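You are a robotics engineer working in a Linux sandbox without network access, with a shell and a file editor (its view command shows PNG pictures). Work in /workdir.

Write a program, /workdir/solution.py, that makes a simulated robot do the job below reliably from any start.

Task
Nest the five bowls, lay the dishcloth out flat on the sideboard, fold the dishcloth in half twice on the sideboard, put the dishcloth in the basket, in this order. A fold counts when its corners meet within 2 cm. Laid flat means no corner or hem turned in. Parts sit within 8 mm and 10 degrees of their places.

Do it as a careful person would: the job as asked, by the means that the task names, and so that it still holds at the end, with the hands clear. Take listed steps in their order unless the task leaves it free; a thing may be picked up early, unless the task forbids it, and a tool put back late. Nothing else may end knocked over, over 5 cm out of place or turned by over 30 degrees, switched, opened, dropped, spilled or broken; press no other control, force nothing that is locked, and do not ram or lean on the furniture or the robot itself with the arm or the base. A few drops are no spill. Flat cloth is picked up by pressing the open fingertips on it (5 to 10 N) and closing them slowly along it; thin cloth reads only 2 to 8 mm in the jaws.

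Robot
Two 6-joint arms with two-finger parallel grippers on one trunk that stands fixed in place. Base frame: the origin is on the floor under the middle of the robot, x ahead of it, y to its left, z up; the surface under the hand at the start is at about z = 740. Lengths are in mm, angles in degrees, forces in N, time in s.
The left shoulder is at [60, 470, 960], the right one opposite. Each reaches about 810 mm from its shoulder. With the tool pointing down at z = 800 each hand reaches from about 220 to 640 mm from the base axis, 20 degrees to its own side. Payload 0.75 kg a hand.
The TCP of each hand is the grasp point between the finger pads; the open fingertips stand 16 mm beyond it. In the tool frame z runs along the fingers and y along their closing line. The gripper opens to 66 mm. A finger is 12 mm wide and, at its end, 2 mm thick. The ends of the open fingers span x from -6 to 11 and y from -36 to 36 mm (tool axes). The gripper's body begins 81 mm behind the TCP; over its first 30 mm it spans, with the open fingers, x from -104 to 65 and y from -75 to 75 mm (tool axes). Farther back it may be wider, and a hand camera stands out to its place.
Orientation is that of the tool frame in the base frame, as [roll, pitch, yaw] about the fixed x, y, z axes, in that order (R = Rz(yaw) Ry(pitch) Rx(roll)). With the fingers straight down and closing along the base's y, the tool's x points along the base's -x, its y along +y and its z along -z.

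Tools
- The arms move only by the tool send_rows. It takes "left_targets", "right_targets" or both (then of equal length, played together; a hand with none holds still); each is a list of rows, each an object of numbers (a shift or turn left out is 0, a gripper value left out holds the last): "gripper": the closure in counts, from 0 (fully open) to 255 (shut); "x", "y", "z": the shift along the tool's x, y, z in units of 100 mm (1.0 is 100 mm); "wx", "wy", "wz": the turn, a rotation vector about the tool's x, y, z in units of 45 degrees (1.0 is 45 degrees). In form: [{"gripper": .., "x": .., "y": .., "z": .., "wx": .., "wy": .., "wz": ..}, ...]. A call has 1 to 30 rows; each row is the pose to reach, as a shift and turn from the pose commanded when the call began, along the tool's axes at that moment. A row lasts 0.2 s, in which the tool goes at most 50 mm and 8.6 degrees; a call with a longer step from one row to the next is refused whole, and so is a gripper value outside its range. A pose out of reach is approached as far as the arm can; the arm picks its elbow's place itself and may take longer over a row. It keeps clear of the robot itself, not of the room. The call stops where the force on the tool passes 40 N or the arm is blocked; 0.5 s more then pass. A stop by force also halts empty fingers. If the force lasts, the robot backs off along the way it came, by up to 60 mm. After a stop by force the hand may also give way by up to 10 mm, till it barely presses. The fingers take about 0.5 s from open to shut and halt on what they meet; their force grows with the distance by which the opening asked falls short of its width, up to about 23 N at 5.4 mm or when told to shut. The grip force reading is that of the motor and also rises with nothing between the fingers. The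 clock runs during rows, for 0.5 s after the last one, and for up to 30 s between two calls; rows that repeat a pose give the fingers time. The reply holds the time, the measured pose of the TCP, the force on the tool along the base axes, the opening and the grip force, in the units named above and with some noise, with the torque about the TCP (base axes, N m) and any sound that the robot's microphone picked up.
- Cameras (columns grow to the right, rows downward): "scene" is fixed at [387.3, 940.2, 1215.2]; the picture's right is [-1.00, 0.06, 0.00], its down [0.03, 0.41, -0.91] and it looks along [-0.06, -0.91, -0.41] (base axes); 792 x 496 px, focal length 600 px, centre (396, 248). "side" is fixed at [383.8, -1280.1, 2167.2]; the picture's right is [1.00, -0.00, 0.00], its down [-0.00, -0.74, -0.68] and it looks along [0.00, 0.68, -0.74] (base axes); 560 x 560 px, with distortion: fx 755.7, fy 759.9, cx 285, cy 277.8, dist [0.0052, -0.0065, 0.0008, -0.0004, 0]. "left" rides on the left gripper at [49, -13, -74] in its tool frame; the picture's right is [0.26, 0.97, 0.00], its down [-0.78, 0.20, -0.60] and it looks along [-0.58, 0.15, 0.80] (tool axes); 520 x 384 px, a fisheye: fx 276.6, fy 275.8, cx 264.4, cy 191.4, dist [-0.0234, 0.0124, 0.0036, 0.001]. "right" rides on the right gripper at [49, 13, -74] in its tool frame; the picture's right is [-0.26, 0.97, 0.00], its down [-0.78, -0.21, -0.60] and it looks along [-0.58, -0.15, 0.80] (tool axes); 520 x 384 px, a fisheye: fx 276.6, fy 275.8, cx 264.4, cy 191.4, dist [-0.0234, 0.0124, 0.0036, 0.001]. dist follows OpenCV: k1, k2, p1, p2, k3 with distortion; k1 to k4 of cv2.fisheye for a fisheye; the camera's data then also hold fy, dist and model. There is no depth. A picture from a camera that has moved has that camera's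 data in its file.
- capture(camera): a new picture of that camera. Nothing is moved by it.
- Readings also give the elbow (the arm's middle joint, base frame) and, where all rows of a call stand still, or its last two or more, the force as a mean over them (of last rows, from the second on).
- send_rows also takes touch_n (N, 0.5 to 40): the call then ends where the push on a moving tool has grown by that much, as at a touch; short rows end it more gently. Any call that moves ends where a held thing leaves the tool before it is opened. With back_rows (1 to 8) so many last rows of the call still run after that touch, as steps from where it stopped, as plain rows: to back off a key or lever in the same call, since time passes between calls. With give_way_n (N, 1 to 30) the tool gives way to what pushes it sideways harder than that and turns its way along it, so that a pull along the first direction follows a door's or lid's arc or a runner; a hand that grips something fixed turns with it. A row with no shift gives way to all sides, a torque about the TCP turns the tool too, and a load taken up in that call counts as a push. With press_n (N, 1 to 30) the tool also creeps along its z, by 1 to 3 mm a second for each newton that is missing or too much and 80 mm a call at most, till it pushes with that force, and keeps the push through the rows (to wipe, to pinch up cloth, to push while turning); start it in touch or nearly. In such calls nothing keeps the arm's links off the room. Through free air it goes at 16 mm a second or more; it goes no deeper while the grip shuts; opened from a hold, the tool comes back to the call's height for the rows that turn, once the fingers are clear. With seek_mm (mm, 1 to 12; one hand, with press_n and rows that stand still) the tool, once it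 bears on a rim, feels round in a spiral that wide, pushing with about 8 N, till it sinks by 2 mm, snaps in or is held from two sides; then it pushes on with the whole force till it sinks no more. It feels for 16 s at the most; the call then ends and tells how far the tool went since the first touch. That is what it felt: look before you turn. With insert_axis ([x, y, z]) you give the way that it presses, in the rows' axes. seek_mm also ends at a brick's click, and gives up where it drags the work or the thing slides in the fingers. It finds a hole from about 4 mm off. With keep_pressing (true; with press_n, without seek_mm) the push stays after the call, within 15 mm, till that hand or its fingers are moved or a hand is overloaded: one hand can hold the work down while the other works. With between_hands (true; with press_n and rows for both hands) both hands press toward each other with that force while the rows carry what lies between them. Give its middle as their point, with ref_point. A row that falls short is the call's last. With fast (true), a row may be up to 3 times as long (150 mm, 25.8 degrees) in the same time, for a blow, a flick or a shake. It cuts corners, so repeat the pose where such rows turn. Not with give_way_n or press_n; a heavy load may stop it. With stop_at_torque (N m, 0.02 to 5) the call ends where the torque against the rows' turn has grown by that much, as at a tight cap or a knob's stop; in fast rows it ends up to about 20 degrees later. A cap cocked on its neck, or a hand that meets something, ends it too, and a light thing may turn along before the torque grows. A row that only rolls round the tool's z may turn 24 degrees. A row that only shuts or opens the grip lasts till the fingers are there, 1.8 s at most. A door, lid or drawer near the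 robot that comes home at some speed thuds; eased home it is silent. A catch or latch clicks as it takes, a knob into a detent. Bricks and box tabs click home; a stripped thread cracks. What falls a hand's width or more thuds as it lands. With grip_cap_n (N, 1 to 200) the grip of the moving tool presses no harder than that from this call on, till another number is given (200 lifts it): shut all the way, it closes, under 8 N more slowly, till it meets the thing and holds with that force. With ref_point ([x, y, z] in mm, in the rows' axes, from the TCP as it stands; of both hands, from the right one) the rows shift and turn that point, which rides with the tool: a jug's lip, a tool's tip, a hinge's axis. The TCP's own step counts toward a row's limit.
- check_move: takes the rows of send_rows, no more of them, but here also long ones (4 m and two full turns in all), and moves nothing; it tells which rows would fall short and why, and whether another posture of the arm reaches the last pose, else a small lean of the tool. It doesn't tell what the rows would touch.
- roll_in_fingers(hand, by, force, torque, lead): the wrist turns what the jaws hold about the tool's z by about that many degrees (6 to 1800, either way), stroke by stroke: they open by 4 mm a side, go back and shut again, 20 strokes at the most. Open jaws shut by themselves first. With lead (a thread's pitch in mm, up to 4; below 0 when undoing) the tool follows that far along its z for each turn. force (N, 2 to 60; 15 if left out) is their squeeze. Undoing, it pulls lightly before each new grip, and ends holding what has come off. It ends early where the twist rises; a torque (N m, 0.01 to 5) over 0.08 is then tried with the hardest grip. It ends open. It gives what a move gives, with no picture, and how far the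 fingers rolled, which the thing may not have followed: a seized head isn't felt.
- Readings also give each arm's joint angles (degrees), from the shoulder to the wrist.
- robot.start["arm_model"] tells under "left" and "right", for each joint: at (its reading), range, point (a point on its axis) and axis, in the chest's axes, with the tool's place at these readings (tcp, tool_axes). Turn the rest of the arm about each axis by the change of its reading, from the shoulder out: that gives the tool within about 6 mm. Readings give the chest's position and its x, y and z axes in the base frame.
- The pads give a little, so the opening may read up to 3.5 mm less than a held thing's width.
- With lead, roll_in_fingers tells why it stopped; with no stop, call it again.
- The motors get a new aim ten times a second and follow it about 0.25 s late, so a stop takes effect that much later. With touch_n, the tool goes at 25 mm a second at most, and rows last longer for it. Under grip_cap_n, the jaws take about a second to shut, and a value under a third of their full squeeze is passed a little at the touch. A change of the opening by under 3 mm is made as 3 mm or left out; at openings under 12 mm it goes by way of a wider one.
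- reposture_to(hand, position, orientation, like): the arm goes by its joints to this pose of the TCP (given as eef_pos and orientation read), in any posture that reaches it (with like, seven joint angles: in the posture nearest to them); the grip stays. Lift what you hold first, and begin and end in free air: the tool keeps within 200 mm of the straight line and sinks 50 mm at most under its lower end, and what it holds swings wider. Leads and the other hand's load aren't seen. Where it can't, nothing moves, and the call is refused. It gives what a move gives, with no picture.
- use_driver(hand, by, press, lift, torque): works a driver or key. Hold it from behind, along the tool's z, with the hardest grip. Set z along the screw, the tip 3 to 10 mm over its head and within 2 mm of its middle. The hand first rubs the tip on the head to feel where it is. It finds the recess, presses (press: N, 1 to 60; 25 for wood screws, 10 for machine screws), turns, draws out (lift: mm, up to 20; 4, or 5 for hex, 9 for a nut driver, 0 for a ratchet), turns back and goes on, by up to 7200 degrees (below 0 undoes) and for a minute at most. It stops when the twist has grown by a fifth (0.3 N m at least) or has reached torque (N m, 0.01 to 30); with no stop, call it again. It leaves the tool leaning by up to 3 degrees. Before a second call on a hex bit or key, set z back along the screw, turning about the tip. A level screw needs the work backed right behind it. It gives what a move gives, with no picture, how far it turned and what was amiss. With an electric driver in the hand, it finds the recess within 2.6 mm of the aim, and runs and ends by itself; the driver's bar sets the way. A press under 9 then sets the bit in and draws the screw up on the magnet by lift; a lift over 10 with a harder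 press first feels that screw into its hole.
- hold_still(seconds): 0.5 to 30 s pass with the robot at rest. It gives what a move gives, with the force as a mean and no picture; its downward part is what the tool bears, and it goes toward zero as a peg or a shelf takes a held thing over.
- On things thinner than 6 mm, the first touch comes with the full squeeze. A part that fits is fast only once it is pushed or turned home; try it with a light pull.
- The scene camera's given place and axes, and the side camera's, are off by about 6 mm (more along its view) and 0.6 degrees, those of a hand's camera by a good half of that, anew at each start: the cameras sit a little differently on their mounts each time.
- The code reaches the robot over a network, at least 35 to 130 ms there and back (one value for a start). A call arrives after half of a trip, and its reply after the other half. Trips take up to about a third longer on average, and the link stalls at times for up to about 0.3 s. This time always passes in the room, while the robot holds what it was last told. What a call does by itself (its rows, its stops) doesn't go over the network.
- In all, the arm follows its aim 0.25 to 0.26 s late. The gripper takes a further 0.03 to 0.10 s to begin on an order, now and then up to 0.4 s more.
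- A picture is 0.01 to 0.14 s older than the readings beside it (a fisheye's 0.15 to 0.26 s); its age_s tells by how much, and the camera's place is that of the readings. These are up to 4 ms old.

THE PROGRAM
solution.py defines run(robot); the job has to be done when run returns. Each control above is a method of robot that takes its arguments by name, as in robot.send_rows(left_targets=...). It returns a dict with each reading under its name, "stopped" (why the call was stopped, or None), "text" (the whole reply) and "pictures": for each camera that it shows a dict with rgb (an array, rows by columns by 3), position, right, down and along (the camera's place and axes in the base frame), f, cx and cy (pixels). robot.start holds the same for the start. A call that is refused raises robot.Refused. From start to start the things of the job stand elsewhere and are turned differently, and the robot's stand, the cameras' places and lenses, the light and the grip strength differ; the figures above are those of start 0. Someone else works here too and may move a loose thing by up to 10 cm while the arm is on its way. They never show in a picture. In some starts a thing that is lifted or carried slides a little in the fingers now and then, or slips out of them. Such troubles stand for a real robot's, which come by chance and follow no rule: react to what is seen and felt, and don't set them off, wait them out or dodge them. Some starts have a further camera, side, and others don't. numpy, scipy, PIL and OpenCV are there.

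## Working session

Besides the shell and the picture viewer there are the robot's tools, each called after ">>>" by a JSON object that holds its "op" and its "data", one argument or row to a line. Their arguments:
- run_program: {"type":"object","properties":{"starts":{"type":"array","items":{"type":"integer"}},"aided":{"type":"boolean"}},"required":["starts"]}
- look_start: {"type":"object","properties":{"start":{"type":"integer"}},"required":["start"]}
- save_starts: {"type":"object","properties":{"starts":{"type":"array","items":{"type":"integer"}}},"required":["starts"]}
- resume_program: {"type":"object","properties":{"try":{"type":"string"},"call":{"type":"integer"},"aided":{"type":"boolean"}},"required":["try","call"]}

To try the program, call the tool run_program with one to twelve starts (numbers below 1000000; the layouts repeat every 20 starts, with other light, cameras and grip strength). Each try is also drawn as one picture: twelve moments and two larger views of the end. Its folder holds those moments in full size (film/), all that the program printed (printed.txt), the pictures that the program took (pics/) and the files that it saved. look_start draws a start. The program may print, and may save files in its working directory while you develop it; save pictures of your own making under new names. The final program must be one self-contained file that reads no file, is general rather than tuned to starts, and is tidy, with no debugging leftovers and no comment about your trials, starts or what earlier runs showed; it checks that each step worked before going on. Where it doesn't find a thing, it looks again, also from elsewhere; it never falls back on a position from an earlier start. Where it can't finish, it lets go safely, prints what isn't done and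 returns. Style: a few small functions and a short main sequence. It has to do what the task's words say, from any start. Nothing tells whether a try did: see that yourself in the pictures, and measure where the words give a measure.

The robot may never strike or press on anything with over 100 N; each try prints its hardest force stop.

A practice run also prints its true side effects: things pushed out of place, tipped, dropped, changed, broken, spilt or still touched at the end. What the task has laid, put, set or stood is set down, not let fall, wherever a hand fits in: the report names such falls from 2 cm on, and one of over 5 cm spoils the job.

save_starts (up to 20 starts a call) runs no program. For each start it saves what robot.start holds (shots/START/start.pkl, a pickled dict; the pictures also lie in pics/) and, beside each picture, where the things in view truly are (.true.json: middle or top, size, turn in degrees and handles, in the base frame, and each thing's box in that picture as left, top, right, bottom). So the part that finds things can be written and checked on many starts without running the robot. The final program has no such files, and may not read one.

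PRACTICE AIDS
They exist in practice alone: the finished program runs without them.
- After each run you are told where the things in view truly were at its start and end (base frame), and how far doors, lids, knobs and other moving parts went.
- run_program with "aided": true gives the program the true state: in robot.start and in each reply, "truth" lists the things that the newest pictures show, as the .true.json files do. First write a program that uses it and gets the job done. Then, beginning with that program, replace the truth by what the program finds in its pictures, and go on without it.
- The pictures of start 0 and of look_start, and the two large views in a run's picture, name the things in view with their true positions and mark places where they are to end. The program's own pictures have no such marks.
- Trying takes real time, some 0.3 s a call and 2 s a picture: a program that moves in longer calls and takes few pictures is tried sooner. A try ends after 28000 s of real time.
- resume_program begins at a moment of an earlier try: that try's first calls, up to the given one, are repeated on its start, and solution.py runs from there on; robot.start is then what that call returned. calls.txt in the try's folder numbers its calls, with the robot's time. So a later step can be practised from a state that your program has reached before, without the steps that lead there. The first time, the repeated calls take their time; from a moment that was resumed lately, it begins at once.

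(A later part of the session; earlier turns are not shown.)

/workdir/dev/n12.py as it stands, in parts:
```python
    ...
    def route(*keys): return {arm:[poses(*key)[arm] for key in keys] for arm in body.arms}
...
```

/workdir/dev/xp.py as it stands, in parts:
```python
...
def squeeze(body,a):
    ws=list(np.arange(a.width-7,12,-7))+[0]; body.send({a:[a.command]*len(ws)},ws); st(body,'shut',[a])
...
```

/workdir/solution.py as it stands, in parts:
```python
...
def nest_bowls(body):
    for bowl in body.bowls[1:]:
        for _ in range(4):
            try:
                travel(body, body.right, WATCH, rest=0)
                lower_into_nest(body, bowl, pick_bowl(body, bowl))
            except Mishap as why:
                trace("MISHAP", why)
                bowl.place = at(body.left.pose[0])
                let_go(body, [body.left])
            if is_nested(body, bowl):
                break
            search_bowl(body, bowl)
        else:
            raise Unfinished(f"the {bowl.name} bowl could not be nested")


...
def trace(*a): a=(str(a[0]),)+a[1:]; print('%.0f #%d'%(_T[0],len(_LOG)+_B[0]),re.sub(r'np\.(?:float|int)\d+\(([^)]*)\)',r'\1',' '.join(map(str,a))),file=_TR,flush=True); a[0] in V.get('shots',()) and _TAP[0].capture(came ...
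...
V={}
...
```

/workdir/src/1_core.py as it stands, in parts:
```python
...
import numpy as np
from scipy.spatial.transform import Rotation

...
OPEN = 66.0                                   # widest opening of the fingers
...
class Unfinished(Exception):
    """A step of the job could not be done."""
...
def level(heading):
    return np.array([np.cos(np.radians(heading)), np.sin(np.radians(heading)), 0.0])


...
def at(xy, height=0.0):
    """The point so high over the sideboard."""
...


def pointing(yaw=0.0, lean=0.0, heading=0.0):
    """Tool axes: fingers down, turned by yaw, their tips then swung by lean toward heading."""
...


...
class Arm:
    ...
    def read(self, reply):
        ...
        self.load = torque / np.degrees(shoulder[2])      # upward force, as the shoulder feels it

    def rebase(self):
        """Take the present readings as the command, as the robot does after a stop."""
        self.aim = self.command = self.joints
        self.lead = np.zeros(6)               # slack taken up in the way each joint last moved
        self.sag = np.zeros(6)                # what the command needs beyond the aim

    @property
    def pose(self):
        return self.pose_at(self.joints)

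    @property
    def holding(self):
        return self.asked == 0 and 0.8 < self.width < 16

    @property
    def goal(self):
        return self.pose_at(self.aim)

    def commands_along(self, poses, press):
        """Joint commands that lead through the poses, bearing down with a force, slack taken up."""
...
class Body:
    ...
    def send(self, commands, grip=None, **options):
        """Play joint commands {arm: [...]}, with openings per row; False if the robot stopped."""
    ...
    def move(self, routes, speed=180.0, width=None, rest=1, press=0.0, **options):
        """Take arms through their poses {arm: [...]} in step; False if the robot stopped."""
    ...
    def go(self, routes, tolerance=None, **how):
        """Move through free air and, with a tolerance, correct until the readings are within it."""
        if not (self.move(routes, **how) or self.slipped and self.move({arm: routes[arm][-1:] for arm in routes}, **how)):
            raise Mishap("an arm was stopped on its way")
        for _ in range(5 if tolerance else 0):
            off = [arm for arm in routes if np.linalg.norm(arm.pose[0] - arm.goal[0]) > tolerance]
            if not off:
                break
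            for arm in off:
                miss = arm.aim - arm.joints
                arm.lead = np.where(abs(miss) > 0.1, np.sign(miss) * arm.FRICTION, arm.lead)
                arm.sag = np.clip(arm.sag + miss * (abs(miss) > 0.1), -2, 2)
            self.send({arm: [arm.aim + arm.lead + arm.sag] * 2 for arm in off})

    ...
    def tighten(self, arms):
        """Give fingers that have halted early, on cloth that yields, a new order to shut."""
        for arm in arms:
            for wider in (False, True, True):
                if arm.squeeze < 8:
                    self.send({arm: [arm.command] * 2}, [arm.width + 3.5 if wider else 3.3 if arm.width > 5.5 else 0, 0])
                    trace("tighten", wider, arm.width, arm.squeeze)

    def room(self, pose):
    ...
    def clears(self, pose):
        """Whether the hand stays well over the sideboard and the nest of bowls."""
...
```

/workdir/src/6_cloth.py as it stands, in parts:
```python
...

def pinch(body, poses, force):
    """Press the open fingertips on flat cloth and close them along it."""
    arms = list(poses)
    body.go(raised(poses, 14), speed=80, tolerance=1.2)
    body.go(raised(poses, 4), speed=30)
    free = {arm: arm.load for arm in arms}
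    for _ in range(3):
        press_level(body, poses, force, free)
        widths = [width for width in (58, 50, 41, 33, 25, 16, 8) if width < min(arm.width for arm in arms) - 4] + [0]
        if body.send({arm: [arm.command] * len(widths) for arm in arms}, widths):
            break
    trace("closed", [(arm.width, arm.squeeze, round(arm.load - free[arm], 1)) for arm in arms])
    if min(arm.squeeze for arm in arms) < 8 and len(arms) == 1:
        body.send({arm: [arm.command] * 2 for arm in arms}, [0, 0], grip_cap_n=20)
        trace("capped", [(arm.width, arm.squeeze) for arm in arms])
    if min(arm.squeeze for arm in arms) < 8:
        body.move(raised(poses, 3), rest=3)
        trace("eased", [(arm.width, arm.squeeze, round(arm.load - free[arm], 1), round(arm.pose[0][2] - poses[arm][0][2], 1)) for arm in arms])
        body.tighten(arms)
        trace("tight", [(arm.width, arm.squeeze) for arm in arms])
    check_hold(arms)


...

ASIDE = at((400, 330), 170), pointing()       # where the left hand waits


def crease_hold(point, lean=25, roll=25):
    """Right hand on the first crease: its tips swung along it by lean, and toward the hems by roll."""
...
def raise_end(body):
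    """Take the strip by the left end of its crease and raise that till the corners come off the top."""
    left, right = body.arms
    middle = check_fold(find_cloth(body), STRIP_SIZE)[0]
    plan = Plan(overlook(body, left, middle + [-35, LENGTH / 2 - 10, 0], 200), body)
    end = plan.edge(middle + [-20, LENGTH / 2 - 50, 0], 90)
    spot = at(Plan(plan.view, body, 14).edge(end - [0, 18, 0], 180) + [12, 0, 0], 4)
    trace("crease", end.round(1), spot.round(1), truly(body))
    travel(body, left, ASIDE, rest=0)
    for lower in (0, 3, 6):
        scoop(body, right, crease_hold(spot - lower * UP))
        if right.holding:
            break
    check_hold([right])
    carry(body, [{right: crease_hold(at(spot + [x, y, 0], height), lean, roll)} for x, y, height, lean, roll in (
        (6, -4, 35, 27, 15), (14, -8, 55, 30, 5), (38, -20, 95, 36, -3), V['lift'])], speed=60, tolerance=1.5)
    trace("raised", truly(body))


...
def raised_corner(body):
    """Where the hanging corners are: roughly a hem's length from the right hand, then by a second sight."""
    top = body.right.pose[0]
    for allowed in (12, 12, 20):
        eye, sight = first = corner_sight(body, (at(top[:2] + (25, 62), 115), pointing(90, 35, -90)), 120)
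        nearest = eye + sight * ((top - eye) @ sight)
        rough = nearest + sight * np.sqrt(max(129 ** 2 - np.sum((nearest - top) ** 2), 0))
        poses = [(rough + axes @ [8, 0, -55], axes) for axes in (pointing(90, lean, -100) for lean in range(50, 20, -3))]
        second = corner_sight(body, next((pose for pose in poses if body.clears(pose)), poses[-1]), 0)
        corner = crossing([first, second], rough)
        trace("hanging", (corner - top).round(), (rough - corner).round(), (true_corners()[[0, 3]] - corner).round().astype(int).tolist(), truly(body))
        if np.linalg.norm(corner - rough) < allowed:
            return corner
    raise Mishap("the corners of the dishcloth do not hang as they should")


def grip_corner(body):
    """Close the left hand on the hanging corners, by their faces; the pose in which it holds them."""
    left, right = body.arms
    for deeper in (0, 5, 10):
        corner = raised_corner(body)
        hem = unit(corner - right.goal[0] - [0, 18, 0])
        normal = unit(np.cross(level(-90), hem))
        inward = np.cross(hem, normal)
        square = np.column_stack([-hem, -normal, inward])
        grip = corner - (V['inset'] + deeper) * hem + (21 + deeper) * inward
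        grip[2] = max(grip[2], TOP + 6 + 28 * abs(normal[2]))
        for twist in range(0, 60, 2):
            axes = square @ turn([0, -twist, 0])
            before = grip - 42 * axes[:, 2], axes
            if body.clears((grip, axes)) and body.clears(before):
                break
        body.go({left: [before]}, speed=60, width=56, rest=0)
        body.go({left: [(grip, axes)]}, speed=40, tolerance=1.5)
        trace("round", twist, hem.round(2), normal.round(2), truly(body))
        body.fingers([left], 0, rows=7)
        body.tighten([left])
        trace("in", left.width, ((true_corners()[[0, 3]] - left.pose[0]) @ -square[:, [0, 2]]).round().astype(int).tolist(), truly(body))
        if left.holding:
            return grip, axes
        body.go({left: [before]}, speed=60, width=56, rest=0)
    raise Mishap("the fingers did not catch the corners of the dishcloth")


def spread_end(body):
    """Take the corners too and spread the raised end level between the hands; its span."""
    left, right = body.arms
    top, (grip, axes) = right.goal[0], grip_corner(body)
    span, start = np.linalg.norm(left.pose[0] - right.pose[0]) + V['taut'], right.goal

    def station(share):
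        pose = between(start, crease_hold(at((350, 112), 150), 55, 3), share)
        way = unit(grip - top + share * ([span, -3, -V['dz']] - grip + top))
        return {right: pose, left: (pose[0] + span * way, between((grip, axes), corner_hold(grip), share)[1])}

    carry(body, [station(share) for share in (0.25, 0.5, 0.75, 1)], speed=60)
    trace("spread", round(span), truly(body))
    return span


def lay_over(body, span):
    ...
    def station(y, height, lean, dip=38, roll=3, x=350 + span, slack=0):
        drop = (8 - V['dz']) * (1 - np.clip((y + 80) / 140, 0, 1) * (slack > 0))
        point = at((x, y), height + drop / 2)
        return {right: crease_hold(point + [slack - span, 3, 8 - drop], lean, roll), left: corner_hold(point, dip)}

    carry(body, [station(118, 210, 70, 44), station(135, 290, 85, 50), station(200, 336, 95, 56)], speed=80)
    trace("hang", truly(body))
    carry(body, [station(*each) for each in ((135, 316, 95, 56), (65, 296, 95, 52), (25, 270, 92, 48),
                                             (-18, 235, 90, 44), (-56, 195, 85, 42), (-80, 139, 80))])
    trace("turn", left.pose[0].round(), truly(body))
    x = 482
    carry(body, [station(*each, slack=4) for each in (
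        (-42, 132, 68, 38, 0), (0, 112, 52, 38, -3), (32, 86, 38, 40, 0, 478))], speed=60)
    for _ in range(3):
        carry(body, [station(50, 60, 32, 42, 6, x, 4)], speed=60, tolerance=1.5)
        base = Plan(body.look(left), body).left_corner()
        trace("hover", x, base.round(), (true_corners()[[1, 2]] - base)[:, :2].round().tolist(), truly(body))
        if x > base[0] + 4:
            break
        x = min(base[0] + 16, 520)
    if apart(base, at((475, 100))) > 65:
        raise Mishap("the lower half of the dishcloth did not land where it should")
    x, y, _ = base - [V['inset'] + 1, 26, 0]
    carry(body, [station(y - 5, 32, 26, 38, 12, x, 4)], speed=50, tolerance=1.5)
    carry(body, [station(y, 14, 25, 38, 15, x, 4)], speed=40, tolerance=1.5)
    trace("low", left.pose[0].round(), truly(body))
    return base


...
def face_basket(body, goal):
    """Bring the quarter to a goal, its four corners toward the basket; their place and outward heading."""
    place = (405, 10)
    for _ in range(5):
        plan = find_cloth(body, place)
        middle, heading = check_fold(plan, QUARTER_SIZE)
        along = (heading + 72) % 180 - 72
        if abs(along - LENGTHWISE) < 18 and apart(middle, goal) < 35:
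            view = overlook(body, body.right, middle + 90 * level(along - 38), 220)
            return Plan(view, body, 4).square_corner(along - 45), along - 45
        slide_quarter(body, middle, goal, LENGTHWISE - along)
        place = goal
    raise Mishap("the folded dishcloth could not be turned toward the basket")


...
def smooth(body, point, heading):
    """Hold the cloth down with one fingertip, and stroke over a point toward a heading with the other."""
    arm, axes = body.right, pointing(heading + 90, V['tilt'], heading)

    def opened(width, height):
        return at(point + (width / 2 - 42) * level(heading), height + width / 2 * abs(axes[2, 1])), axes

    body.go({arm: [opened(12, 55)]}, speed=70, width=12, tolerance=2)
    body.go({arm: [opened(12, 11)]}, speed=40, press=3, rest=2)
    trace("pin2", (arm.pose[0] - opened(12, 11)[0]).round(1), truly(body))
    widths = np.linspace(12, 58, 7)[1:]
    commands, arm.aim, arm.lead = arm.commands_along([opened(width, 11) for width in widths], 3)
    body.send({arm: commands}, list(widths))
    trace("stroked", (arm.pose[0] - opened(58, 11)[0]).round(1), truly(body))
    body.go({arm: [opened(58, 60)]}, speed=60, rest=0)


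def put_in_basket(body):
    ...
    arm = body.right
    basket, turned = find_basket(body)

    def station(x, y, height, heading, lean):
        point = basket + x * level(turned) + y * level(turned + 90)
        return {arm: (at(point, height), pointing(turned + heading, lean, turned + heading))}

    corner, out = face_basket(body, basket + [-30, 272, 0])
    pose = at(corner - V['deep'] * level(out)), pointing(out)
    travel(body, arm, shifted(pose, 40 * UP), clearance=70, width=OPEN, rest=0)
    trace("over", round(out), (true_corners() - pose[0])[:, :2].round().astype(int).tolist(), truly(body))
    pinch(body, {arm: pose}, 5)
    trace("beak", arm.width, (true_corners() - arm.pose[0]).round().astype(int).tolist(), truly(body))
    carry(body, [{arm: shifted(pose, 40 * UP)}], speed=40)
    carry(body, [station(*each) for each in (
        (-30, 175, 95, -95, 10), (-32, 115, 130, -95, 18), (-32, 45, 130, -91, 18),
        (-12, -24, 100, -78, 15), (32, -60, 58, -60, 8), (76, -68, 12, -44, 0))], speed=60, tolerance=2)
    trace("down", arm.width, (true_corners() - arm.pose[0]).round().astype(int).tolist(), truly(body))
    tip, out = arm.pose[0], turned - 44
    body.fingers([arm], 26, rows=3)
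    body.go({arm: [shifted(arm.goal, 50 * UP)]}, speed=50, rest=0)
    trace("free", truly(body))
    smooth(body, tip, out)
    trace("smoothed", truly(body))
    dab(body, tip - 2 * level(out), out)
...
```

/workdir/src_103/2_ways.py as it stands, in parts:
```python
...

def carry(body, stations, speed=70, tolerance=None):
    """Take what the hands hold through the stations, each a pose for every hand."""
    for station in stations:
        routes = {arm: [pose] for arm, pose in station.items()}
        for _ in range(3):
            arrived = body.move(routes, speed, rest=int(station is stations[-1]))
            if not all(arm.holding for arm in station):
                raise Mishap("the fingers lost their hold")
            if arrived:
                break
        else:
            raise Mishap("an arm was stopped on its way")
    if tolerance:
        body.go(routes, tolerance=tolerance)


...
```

```bash
cd /workdir && cp -r src src_104 && python3 - <<'E'
def sub(f,a,b,n=1):
    s=open(f).read(); assert s.count(a)==n,(f,a,s.count(a)); open(f,'w').write(s.replace(a,b))
f='src/6_cloth.py'
sub(f,"V['lift'])], speed=60, tolerance=1.5)","(48, -34, 140, 52, -5))], speed=60, tolerance=1.5)")
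sub(f,"(V['inset'] + deeper)","(INSET + deeper)")
sub(f,"[V['inset'] + 1, 26, 0]","[INSET + 1, 26, 0]")
sub(f,"+ V['taut'], right.goal","+ 6, right.goal")
sub(f,"[span, -3, -V['dz']]","[span, -3, 8]")
sub(f,"(8 - V['dz']) * (1","16 * (1")
sub(f,"corner - V['deep'] * level(out)","corner - 17 * level(out)")
sub(f,"V['tilt']","3")
sub(f,"""ASIDE = at((400, 330), 170), pointing()       # where the left hand waits
""","""ASIDE = at((400, 330), 170), pointing()       # where the left hand waits
INSET = 12                                    # how far from the long hems it holds the strip's end
""")
sub(f,"(32, 86, 38, 40, 0, 478))], speed=60)","(32, 86, 38, 40, 0, 478))], speed=60, needed=[left])")
sub(f,"6, x, 4)], speed=60, tolerance=1.5)","6, x, 7)], speed=60, tolerance=1.5, needed=[left])")
sub(f,"12, x, 4)], speed=50, tolerance=1.5)","12, x, 7)], speed=50, tolerance=1.5, needed=[left])")
sub(f,"15, x, 4)], speed=40, tolerance=1.5)","15, x, 7)], speed=40, tolerance=1.5, needed=[left])")
sub(f,"(-12, -24, 100, -78, 15), (32, -60, 58, -60, 8), (76, -68, 12, -44, 0))","(-15, -24, 100, -78, 15), (25, -58, 58, -60, 8), (66, -65, 12, -44, 0))")
sub(f,'''def pinch(body, poses, force):
    """Press the open fingertips on flat cloth and close them along it."""''','''def pinch(body, poses, force, squeeze=None):
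    """Press the open fingertips on flat cloth and close them along it; on thick cloth, up to a squeeze."""''')
sub(f,'''    if min(arm.squeeze for arm in arms) < 8 and len(arms) == 1:
        body.send({arm: [arm.command] * 2 for arm in arms}, [0, 0], grip_cap_n=20)''','''    if squeeze and any(arm.loose for arm in arms):
        body.send({arm: [arm.command] * 2 for arm in arms}, [0, 0], grip_cap_n=squeeze)''')
sub(f,"    if min(arm.squeeze for arm in arms) < 8:","    if any(arm.loose for arm in arms):")
sub(f,"pinch(body, {arm: pose}, 5)","pinch(body, {arm: pose}, 5, squeeze=20)")
f='src/1_core.py'
sub(f,'''            for wider in (False, True, True):
                if arm.squeeze < 8:
                    self.send({arm: [arm.command] * 2}, [arm.width + 3.5 if wider else 3.3 if arm.width > 5.5 else 0, 0])
                    trace("tighten", wider, arm.width, arm.squeeze)
''','''            if arm.loose:
                self.send({arm: [arm.command] * 2}, [3.3 if arm.width > 5.5 else 0, 0])
            for _ in range(2):
                if arm.loose:
                    self.send({arm: [arm.command] * 2}, [min(arm.width + 3.5, OPEN), 0])
                    trace("tighten", arm.width, arm.squeeze)
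''')
sub(f,'''    @property
    def goal(self):''','''    @property
    def loose(self):
        return self.squeeze < 8

    @property
    def goal(self):''')
f='src/2_ways.py'
sub(f,'''def carry(body, stations, speed=70, tolerance=None):
    """Take what the hands hold through the stations, each a pose for every hand."""''','''def carry(body, stations, speed=70, tolerance=None, needed=None):
    """Take what the hands hold through the stations, each a pose for every hand; the needed must hold on."""''')
sub(f,"for arm in station):","for arm in needed or station):")
E
cat > dev/final.py <<'E'
import re,glob,ast
s=''.join(open(f).read() for f in sorted(glob.glob('/workdir/src/[1-8]_*.py')))
s=''.join(l for l in s.splitlines(True) if not re.match(r'\s*(trace|checkpoint)\(',l))
s=s.replace('except Mishap as why:','except Mishap:')
s=re.sub(r'\n{4,}','\n\n\n',s).rstrip()+'\n'
open('/workdir/solution.py','w').write(s)
t=ast.parse(s)
names=[n.id for n in ast.walk(t) if isinstance(n,ast.Name) and isinstance(n.ctx,ast.Load)]+[n.attr for n in ast.walk(t) if isinstance(n,ast.Attribute) and isinstance(n.ctx,ast.Load)]
for n in ast.walk(t):
    if isinstance(n,(ast.FunctionDef,ast.ClassDef)) and n.name not in names and not n.name.startswith('__'): print('unused def',n.name)
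    if isinstance(n,ast.Attribute) and isinstance(n.ctx,ast.Store) and n.attr not in names: print('unused attr',n.attr)
    if isinstance(n,ast.FunctionDef):
        ld={m.id for m in ast.walk(n) if isinstance(m,ast.Name) and isinstance(m.ctx,ast.Load)}
        for v in {m.id for m in ast.walk(n) if isinstance(m,ast.Name) and isinstance(m.ctx,ast.Store)}|{a.arg for a in n.args.args}:
            if v not in ld and v not in('_','self'): print('unused var',n.name,v)
for n in t.body:
    if isinstance(n,ast.Assign):
        for m in ast.walk(n.targets[0]):
            if isinstance(m,ast.Name) and m.id not in names: print('unused const',m.id)
import builtins
defined={n.name for n in ast.walk(t) if isinstance(n,(ast.FunctionDef,ast.ClassDef))}|{n.id for n in ast.walk(t) if isinstance(n,ast.Name) and isinstance(n.ctx,ast.Store)}|{a.arg for a in ast.walk(t) if isinstance(a,ast.arg)}|set(dir(builtins))|{'np','cv2','Rotation','why'}
print('undefined',{n.id for n in ast.walk(t) if isinstance(n,ast.Name)}-defined)
print(len(s.splitlines()),'lines; long:',[i+1 for i,l in enumerate(s.splitlines()) if len(l)>120])
E
python3 dev/final.py; cat src/3_view.py | grep -v "^\s*trace("
```

```text
unused def run
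undefined set()
1481 lines; long: [275, 1241, 1267]
# ---------------------------------------------------------------- pictures

FINGER_CORNER = np.array([9.0, 33.0, 15.0])   # an open finger's corner nearest to the camera
FINGER_HULL = np.array([[10, -1, 16], [-2, -1, 16], [10, 3, 16], [23, 18, -40], [30, 22, -50],
                        [30, -1, -50], [-17, -1, -55], [-12, 0, -80], [10, 30, -75]], float)


class View:
    """A hand camera's picture, with the arm's state when it was taken."""

    def __init__(self, picture, arm):
        self.arm, self.joints, self.width = arm, arm.joints, arm.width
        self.rgb = cv2.GaussianBlur(picture["rgb"].astype(np.float32), (0, 0), 0.7)
        hue, self.saturation, self.value = cv2.split(cv2.cvtColor(self.rgb, cv2.COLOR_RGB2HSV))
        self.hue = np.where(hue > 300, hue - 360, hue)
        self.focal = np.array([picture["f"], picture["fy"]])
        self.centre = np.array([picture["cx"], picture["cy"]])
        self.bend = np.r_[np.array(picture["dist"])[::-1], 1.0]
        self.place()

    def place(self):
        """Work out the camera's pose from the arm's present calibration."""
        tcp, axes, _ = self.arm.chain(self.joints + self.arm.offset)
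        self.tool = tcp, axes
        self.eye, self.axes = tcp + axes @ self.arm.mount[0], axes @ self.arm.mount[1]

    def pixels(self, points):
        local = (points - self.eye) @ self.axes
        angle = np.arctan2(np.linalg.norm(local[..., :2], axis=-1), local[..., 2])[..., None]
        return unit(local[..., :2]) * angle * np.polyval(self.bend, angle ** 2) * self.focal + self.centre

    def sights(self, pixels):
        """Directions of the pixels in the camera's own axes."""
        plane = (pixels - self.centre) / self.focal
        angle = bent = np.linalg.norm(plane, axis=-1, keepdims=True)
        for _ in range(4):
            angle = bent / np.polyval(self.bend, angle ** 2)
        return np.concatenate([unit(plane) * np.sin(angle), np.cos(angle)], axis=-1)

    def on_level(self, pixels, height=0.0):
        rays = self.sights(pixels) @ self.axes.T
        return self.eye + rays * (TOP + height - self.eye[2]) / np.minimum(rays[..., 2:], -1e-3)

    def tool_pixels(self, points):
        return self.pixels(self.tool[0] + points @ self.tool[1].T)

    def hidden(self):
        """Mask of the picture's border and of what the fingers cover."""
        mask = np.ones(self.value.shape, np.uint8)
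        mask[2:-2, 2:-2] = self.value[2:-2, 2:-2] < 12
        share = np.linspace(0, 1, 12)[:, None, None, None]
        for side in (-1, 1):
            hull = (FINGER_HULL + [0, self.width / 2, 0]) * [1, side, 1]
            lines = (hull[:, None] * share + hull * (1 - share)).reshape(-1, 3)
            cv2.fillConvexPoly(mask, cv2.convexHull(self.tool_pixels(lines).astype(np.int32)), 1)
        return grow(mask, 3)

    def coloured(self, low, high, least, most=1.0):
        """Mask of a range of hue and saturation."""
        return ((self.hue >= low) & (self.hue <= high) & (self.saturation >= least)
                & (self.saturation <= most) & (self.value > 20))

    def outline(self, contour, barred):
        """Sub-pixel sights along a contour, off the barred mask, weighted by the edge's sharpness."""
        along = np.roll(contour, -4, 0) - np.roll(contour, 4, 0)
        keep = ~barred[contour[:, 1], contour[:, 0]] & (np.arange(len(contour)) % 3 == 0)
        points, across = contour[keep], unit(along[keep, ::-1] * [-1.0, 1.0])
        if len(points) < 8:
            return np.zeros((0, 3)), np.zeros(0)
        steps = np.arange(-3, 3.1, 0.25)
        profile = sample(self.rgb, points[:, None] + across[:, None] * steps[:, None])
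        slope = np.linalg.norm(profile[:, 4:] - profile[:, :-4], axis=2)
        peak = np.maximum(slope - 0.85 * slope.max(1, keepdims=True), 0) + 1e-9
        shift = peak @ steps[2:-2] / peak.sum(1)
        return self.sights(points + across * shift[:, None]), np.clip(slope.max(1) / 15, 0.1, 1)


def sample(image, pixels):
    pixels = pixels.astype(np.float32)
    return cv2.remap(image, pixels[..., 0], pixels[..., 1], cv2.INTER_LINEAR)


def disc(radius):
    return cv2.getStructuringElement(cv2.MORPH_ELLIPSE, (2 * radius + 1,) * 2)


def grow(mask, radius):
    return cv2.dilate(mask.astype(np.uint8), disc(radius)) > 0


def shrink(mask, radius):
    return cv2.erode(mask.astype(np.uint8), disc(radius)) > 0


def contours(mask, least_area):
    """Outer contours of a mask, the largest first."""
    found, _ = cv2.findContours(mask.astype(np.uint8), cv2.RETR_EXTERNAL, cv2.CHAIN_APPROX_NONE)
    found = sorted(found, key=cv2.contourArea, reverse=True)
    return [contour[:, 0] for contour in found if cv2.contourArea(contour) >= least_area]


# ---------------------------------------------------------------- seeing the bowls

class Bowl:
    """A bowl of the set: a cone's frustum of known size and colour, and where its foot is."""

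    def __init__(self, name, rim, height, foot, colour):
        self.name, self.rim, self.height, self.colour = name, rim, height, colour
        self.flare = (rim - foot) / height
        self.place = None

    def blob(self, view, within, paler=0.0):
        """Contour of the largest patch of its colour near its place (anywhere, if that is unknown)."""
        mask = shrink(grow(view.coloured(*self.colour[:2], self.colour[2] - paler), 1), 1)
        best, best_size = None, 0.0
        for contour in contours(mask, 120):
            middle = view.on_level(contour.mean(0), 0.7 * self.height)
            if self.place is not None and np.linalg.norm((middle - self.place)[:2]) > within:
                continue
            hull = cv2.convexHull(contour)        # bridges the notch that a highlight cuts
            shape = hull if cv2.contourArea(contour) > 0.8 * cv2.contourArea(hull) else contour
            filled = cv2.fillPoly(np.zeros(mask.shape, np.uint8), [shape], 1)
            size = (cv2.distanceTransform(filled, cv2.DIST_L2, 3).max()
                    * np.linalg.norm(middle - view.eye) / view.focal[0])
            if best_size < size < 1.6 * self.rim and size > (0.25 if within < 99 else 0.62) * self.rim:
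                best, best_size = contour, size
        return best

    def barred(self, view, bowls):
        """Mask of where the fingers or a bowl that stands elsewhere may cut its outline."""
        mask = view.hidden()
        for other in bowls:
            if other is not self and np.linalg.norm((other.place - self.place)[:2]) > 25:
                mask |= grow(shrink(view.coloured(*other.colour), 2), 4)
        return mask

    def sightings(self, view, bowls, within, paler=0.0):
        """Sights along its outline, and their weights."""
        contour = self.blob(view, within, paler)
        if contour is None:
            return np.zeros((0, 3)), np.zeros(0)
        return view.outline(contour, self.barred(view, bowls))

    def misses(self, view, sights, foot, axes=np.eye(3)):
        """By how many pixels the sights pass outside its silhouette, with its foot there."""
        eye, rays = (view.eye - foot) @ axes, sights @ view.axes.T @ axes
        drift = rays[:, :2] / np.minimum(rays[:, 2:], -0.02)
        start, pace = eye[:2] - drift * eye[2], np.linalg.norm(drift, axis=1) + 1e-9
        along = (start * drift).sum(1) / pace
        aside = np.sqrt(np.maximum((start ** 2).sum(1) - along ** 2, 0))
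        ratio = np.minimum(self.flare / pace, 0.9999)
        height = np.clip((aside * ratio / np.sqrt(1 - ratio ** 2) - along) / pace, 0, self.height)
        point = start + drift * height[:, None]
        gap = np.linalg.norm(point, axis=1) - self.rim + self.flare * (self.height - height)
        distance = np.hypot(np.linalg.norm(point - eye[:2], axis=1), eye[2] - height)
        return gap / np.hypot(1, (unit(point) * drift).sum(1)) / distance * view.focal[0]


def bowl_set():
    """The five bowls, the largest first."""
    return [Bowl("blue", 55.7, 50.3, 46.2, (196, 240, 0.30)),
            Bowl("green", 47.7, 46.4, 37.8, (76, 160, 0.30)),
            Bowl("yellow", 40.2, 42.5, 30.8, (34, 64, 0.68)),
            Bowl("orange", 32.2, 38.6, 22.9, (14, 31, 0.72)),
            Bowl("red", 24.4, 34.8, 14.8, (-14, 12, 0.63))]


# ---------------------------------------------------------------- calibration

SURVEY = {  # fingertip place, yaw, lean and its heading: varied enough to tell the joints apart
    "right": [((380, -280, 960), 0, 0, 0), ((430, -90, 950), 90, 40, 90), ((380, 30, 975), 60, 25, 80),
              ((335, 20, 970), 20, 38, 80), ((370, 70, 895), 45, 35, 70), ((420, 90, 870), 90, 35, 70),
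              ((370, -60, 885), 90, 0, 0), ((430, -30, 850), 0, 20, 0)],
    "left": [((365, 120, 900), -30, 22, -70), ((435, 150, 900), 60, 25, 90), ((405, 170, 925), 20, 22, 90),
             ((470, 260, 935), 0, -15, 0), ((435, 325, 875), -70, 20, -90), ((385, 255, 865), 0, 20, 0),
             ((400, 200, 865), -90, 0, 0), ((370, 250, 980), 0, 0, 0)]}
WOOD = (16, 44, 0.27, 0.68)


def finger_corners(views):
    """Pixels of the two open fingers' corners: the dark shapes that stay put in all the views."""
    steady = np.percentile([view.value for view in views], 75, axis=0).astype(np.float32)
    corners = []
    for side in (-1, 1):
        corner = FINGER_CORNER * [1, side, 1]
        expected, beyond = views[0].tool_pixels(np.array([corner, corner + [1.2, -0.6 * side, 0.6]]))
        left, top = expected.astype(int) - 40
        window = cv2.resize(steady[top:top + 100, left:left + 80], None, fx=4, fy=4)
        split, _ = cv2.threshold(window.astype(np.uint8), 0, 1, cv2.THRESH_OTSU)
        split = (np.median(window[window <= split]) + np.percentile(window[window > split], 15)) / 2
        contour = contours(window < split, 0)[0]
        ahead = contour @ unit(beyond - expected)
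        corners.append((contour[ahead > ahead.max() - 2].mean(0) - 1.5) / 4 + (left, top))
    return np.array(corners)


def board_sightings(view, bowls):
    """Sights along the outline of the bare wood."""
    barred = view.hidden()
    for bowl in bowls:
        barred |= grow(shrink(view.coloured(*bowl.colour), 1), 6)
    found = [view.outline(contour, barred)[0] for contour in contours(shrink(grow(
        view.coloured(*WOOD), 1), 1), 1500)]
    sights = np.vstack(found + [np.zeros((0, 3))])
    rays = sights @ view.axes.T
    points = view.eye + rays * (TOP - view.eye[2]) / np.minimum(rays[:, 2:], -1e-3)
    near = (np.linalg.norm(points - view.eye, axis=1) < 550) & (abs(points[:, 1]) < 420)
    return sights[near], points[near, 0]


def commonest(values, low, high):
    marks = np.arange(low, high)
    return float(marks[np.argmax([(abs(values - mark) < 3).sum() for mark in marks])])


def adjust(body, bowls, views, nominal, corners, state, within, scales):
    """Fit joint offsets, camera mounts, the bowls' places and the top's edges to all the views."""
    def apply(x):
        for arm, part in zip(body.arms, (x[:12], x[12:24])):
            arm.offset = part[:6]
            arm.mount = (nominal[arm][0] + part[6:9], nominal[arm][1] @ turn(part[9:]))
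        for bowl, xy in zip(bowls, x[24:34].reshape(5, 2)):
            bowl.place = at(xy)
        body.front, body.wall = x[34:]
        for view in views:
            view.place()

    def residuals(x):
        apply(x)
        parts = []
        for arm in body.arms:
            view = next(view for view in views if view.arm is arm)
            miss = view.tool_pixels(FINGER_CORNER * [[1, -1, 1], [1, 1, 1]]) - corners[arm]
            parts += [miss.ravel() / 2] * 60
        parts += [bowl.misses(view, sights, bowl.place) * weight for view, bowl, sights, weight in rims]
        for view, edge, sights in edges:
            normal = unit(np.cross([0, 1, 0], at((x[34 + edge], 0)) - view.eye))
            parts.append(0.6 * view.focal[0] * sights @ view.axes.T @ normal)
        return np.concatenate(parts)

    apply(state)
    rims = [(view, bowl, *bowl.sightings(view, bowls, within)) for view in views for bowl in bowls]
    wood = [(view, *board_sightings(view, bowls)) for view in views]
    depths = np.concatenate([xs for _, _, xs in wood])
    state = np.r_[state[:34], commonest(depths, 200, 320), commonest(depths, 580, 700)]
    edges = [(view, edge, sights[abs(xs - state[34 + edge]) < within / 4])
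             for view, sights, xs in wood for edge in (0, 1) if within < 60]
    spread = np.r_[np.tile([3, 2, 2, 6, 3, 5, 5, 5, 5, 0.35, 0.35, 0.35], 2), np.full(12, 40.0)]
    state = fit(residuals, np.r_[np.zeros(24), state[24:]], spread, scales, state)
    apply(state)
    return state


def survey(body, shift):
    """Pictures of the sideboard from both hands in varied postures."""
    views = []
    for arm in (body.right, body.left):
        for place, *angles in SURVEY[arm.name]:
            body.go({arm: [(np.add(place, shift), pointing(*angles))]}, rest=2, width=OPEN)
            arm.sag = arm.sag + 0.3 * (arm.aim - arm.joints)
            views.append(body.look(arm))
        if arm is body.right:
            body.go({arm: [body.park_pose(arm)]})
    return views


def rough_place(bowl, views):
    """Where most of the views show a bowl; None unless two of them do."""
    blobs = [(view, bowl.blob(view, np.inf)) for view in views]
    seen = [view.on_level(blob.mean(0), 0.7 * bowl.height) for view, blob in blobs if blob is not None]
    return np.median(seen, axis=0)[:2] if len(seen) > 1 else None


def calibrate(body):
    """Look round till all the bowls are seen, and calibrate the arms on them."""
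    views = []
    for shift in ((0.0, 0.0, 0.0), (-20.0, -40.0, 20.0)):
        views += survey(body, shift)
        places = [rough_place(bowl, views) for bowl in body.bowls]
        missing = [bowl.name for bowl, place in zip(body.bowls, places) if place is None]
        if not missing:
            break
        body.go({body.left: [body.park_pose(body.left)]})
    else:
        raise Unfinished(f"the {missing[0]} bowl was not found")
    nominal = {arm: arm.mount for arm in body.arms}
    corners = {arm: finger_corners([view for view in views if view.arm is arm]) for arm in body.arms}
    state = np.r_[np.zeros(24), np.ravel(places), 0, 0]
    for within, scales in ((90, np.geomspace(30, 3, 8)), (50, (3, 2, 1.5, 1)), (30, [0.7] * 6)):
        state = adjust(body, body.bowls, views, nominal, corners, state, within, scales)
```

```bash
cd /workdir && python3 - <<'E'
def sub(f,a,b,n=1):
    s=open(f).read(); assert s.count(a)==n,(f,a,s.count(a)); open(f,'w').write(s.replace(a,b))
f='src/6_cloth.py'
sub(f,'''        along = (heading + 72) % 180 - 72
''','''        if middle[1] < goal[1] - 80:
            raise Unfinished("the dishcloth lies askew in or on the basket")
        along = (heading + 72) % 180 - 72
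''')
sub(f,'''        poses = [(rough + axes @ [8, 0, -55], axes) for axes in (pointing(90, lean, -100) for lean in range(50, 20, -3))]
''','''        leans = [pointing(90, lean, -100) for lean in range(50, 20, -3)]
        poses = [(rough + axes @ [8, 0, -55], axes) for axes in leans]
''')
sub(f,'''            if body.clears((grip, axes)) and body.clears(before):''','''            if body.clears((grip, axes)) and body.clears(before):''')
f='src/1_core.py'
sub(f,'''        if not (self.move(routes, **how) or self.slipped and self.move({arm: routes[arm][-1:] for arm in routes}, **how)):
''','''        ends = {arm: route[-1:] for arm, route in routes.items()}
        if not (self.move(routes, **how) or self.slipped and self.move(ends, **how)):
''')
E
python3 dev/final.py; awk 'length>120{print FILENAME":"FNR": "$0}' solution.py; python3 -m py_compile solution.py; grep -n "trace\|truly\|checkpoint\|V\[" solution.py; cp solution.py final_105.py
```

```text
unused def run
undefined set()
1485 lines; long: [1242]
solution.py:1242:         (6, -4, 35, 27, 15), (14, -8, 55, 30, 5), (38, -20, 95, 36, -3), (48, -34, 140, 52, -5))], speed=60, tolerance=1.5)
130:        """Readings at which the fingertips truly have this pose, or None."""
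```

```bash
cd /workdir && python3 - <<'E'
f='src/6_cloth.py'
s=open(f).read()
a='''    carry(body, [{right: crease_hold(at(spot + [x, y, 0], height), lean, roll)} for x, y, height, lean, roll in (
        (6, -4, 35, 27, 15), (14, -8, 55, 30, 5), (38, -20, 95, 36, -3), (48, -34, 140, 52, -5))], speed=60, tolerance=1.5)
'''
b='''    way = [{right: crease_hold(at(spot + [x, y, 0], height), lean, roll)} for x, y, height, lean, roll in (
        (6, -4, 35, 27, 15), (14, -8, 55, 30, 5), (38, -20, 95, 36, -3), (48, -34, 140, 52, -5))]
    carry(body, way, speed=60, tolerance=1.5)
'''
assert a in s; open(f,'w').write(s.replace(a,b))
E
python3 dev/final.py; python3 -m py_compile solution.py; cp solution.py final_105.py; tail -32 solution.py
```

```text
unused def run
undefined set()
1486 lines; long: []


# ---------------------------------------------------------------- the job

def get_ready(body):
    for arm in body.arms:
        body.begin(arm)
    calibrate(body)


def persist(body, step):
    """Make a step; after a mishap let go and make it anew, three times at most."""
    for _ in range(2):
        try:
            return step(body)
        except Mishap:
            let_go(body, body.arms)
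    return step(body)


def run(robot):
    body = Body(robot)
    steps = {get_ready: "find the sideboard and the bowls", nest_bowls: "nest the bowls",
             make_room: "make room for the dishcloth", lay_flat_and_fold: "lay it flat and fold it in half",
             fold_again: "fold it in half again", put_in_basket: "put it in the basket"}
    try:
        for step in list(steps):
            persist(body, step)
            del steps[step]
    except (Unfinished, robot.Refused) as why:
        print(f"Stopped, as {why}. Not done: {'; '.join(steps.values())}.")
    let_go(body, body.arms)
```

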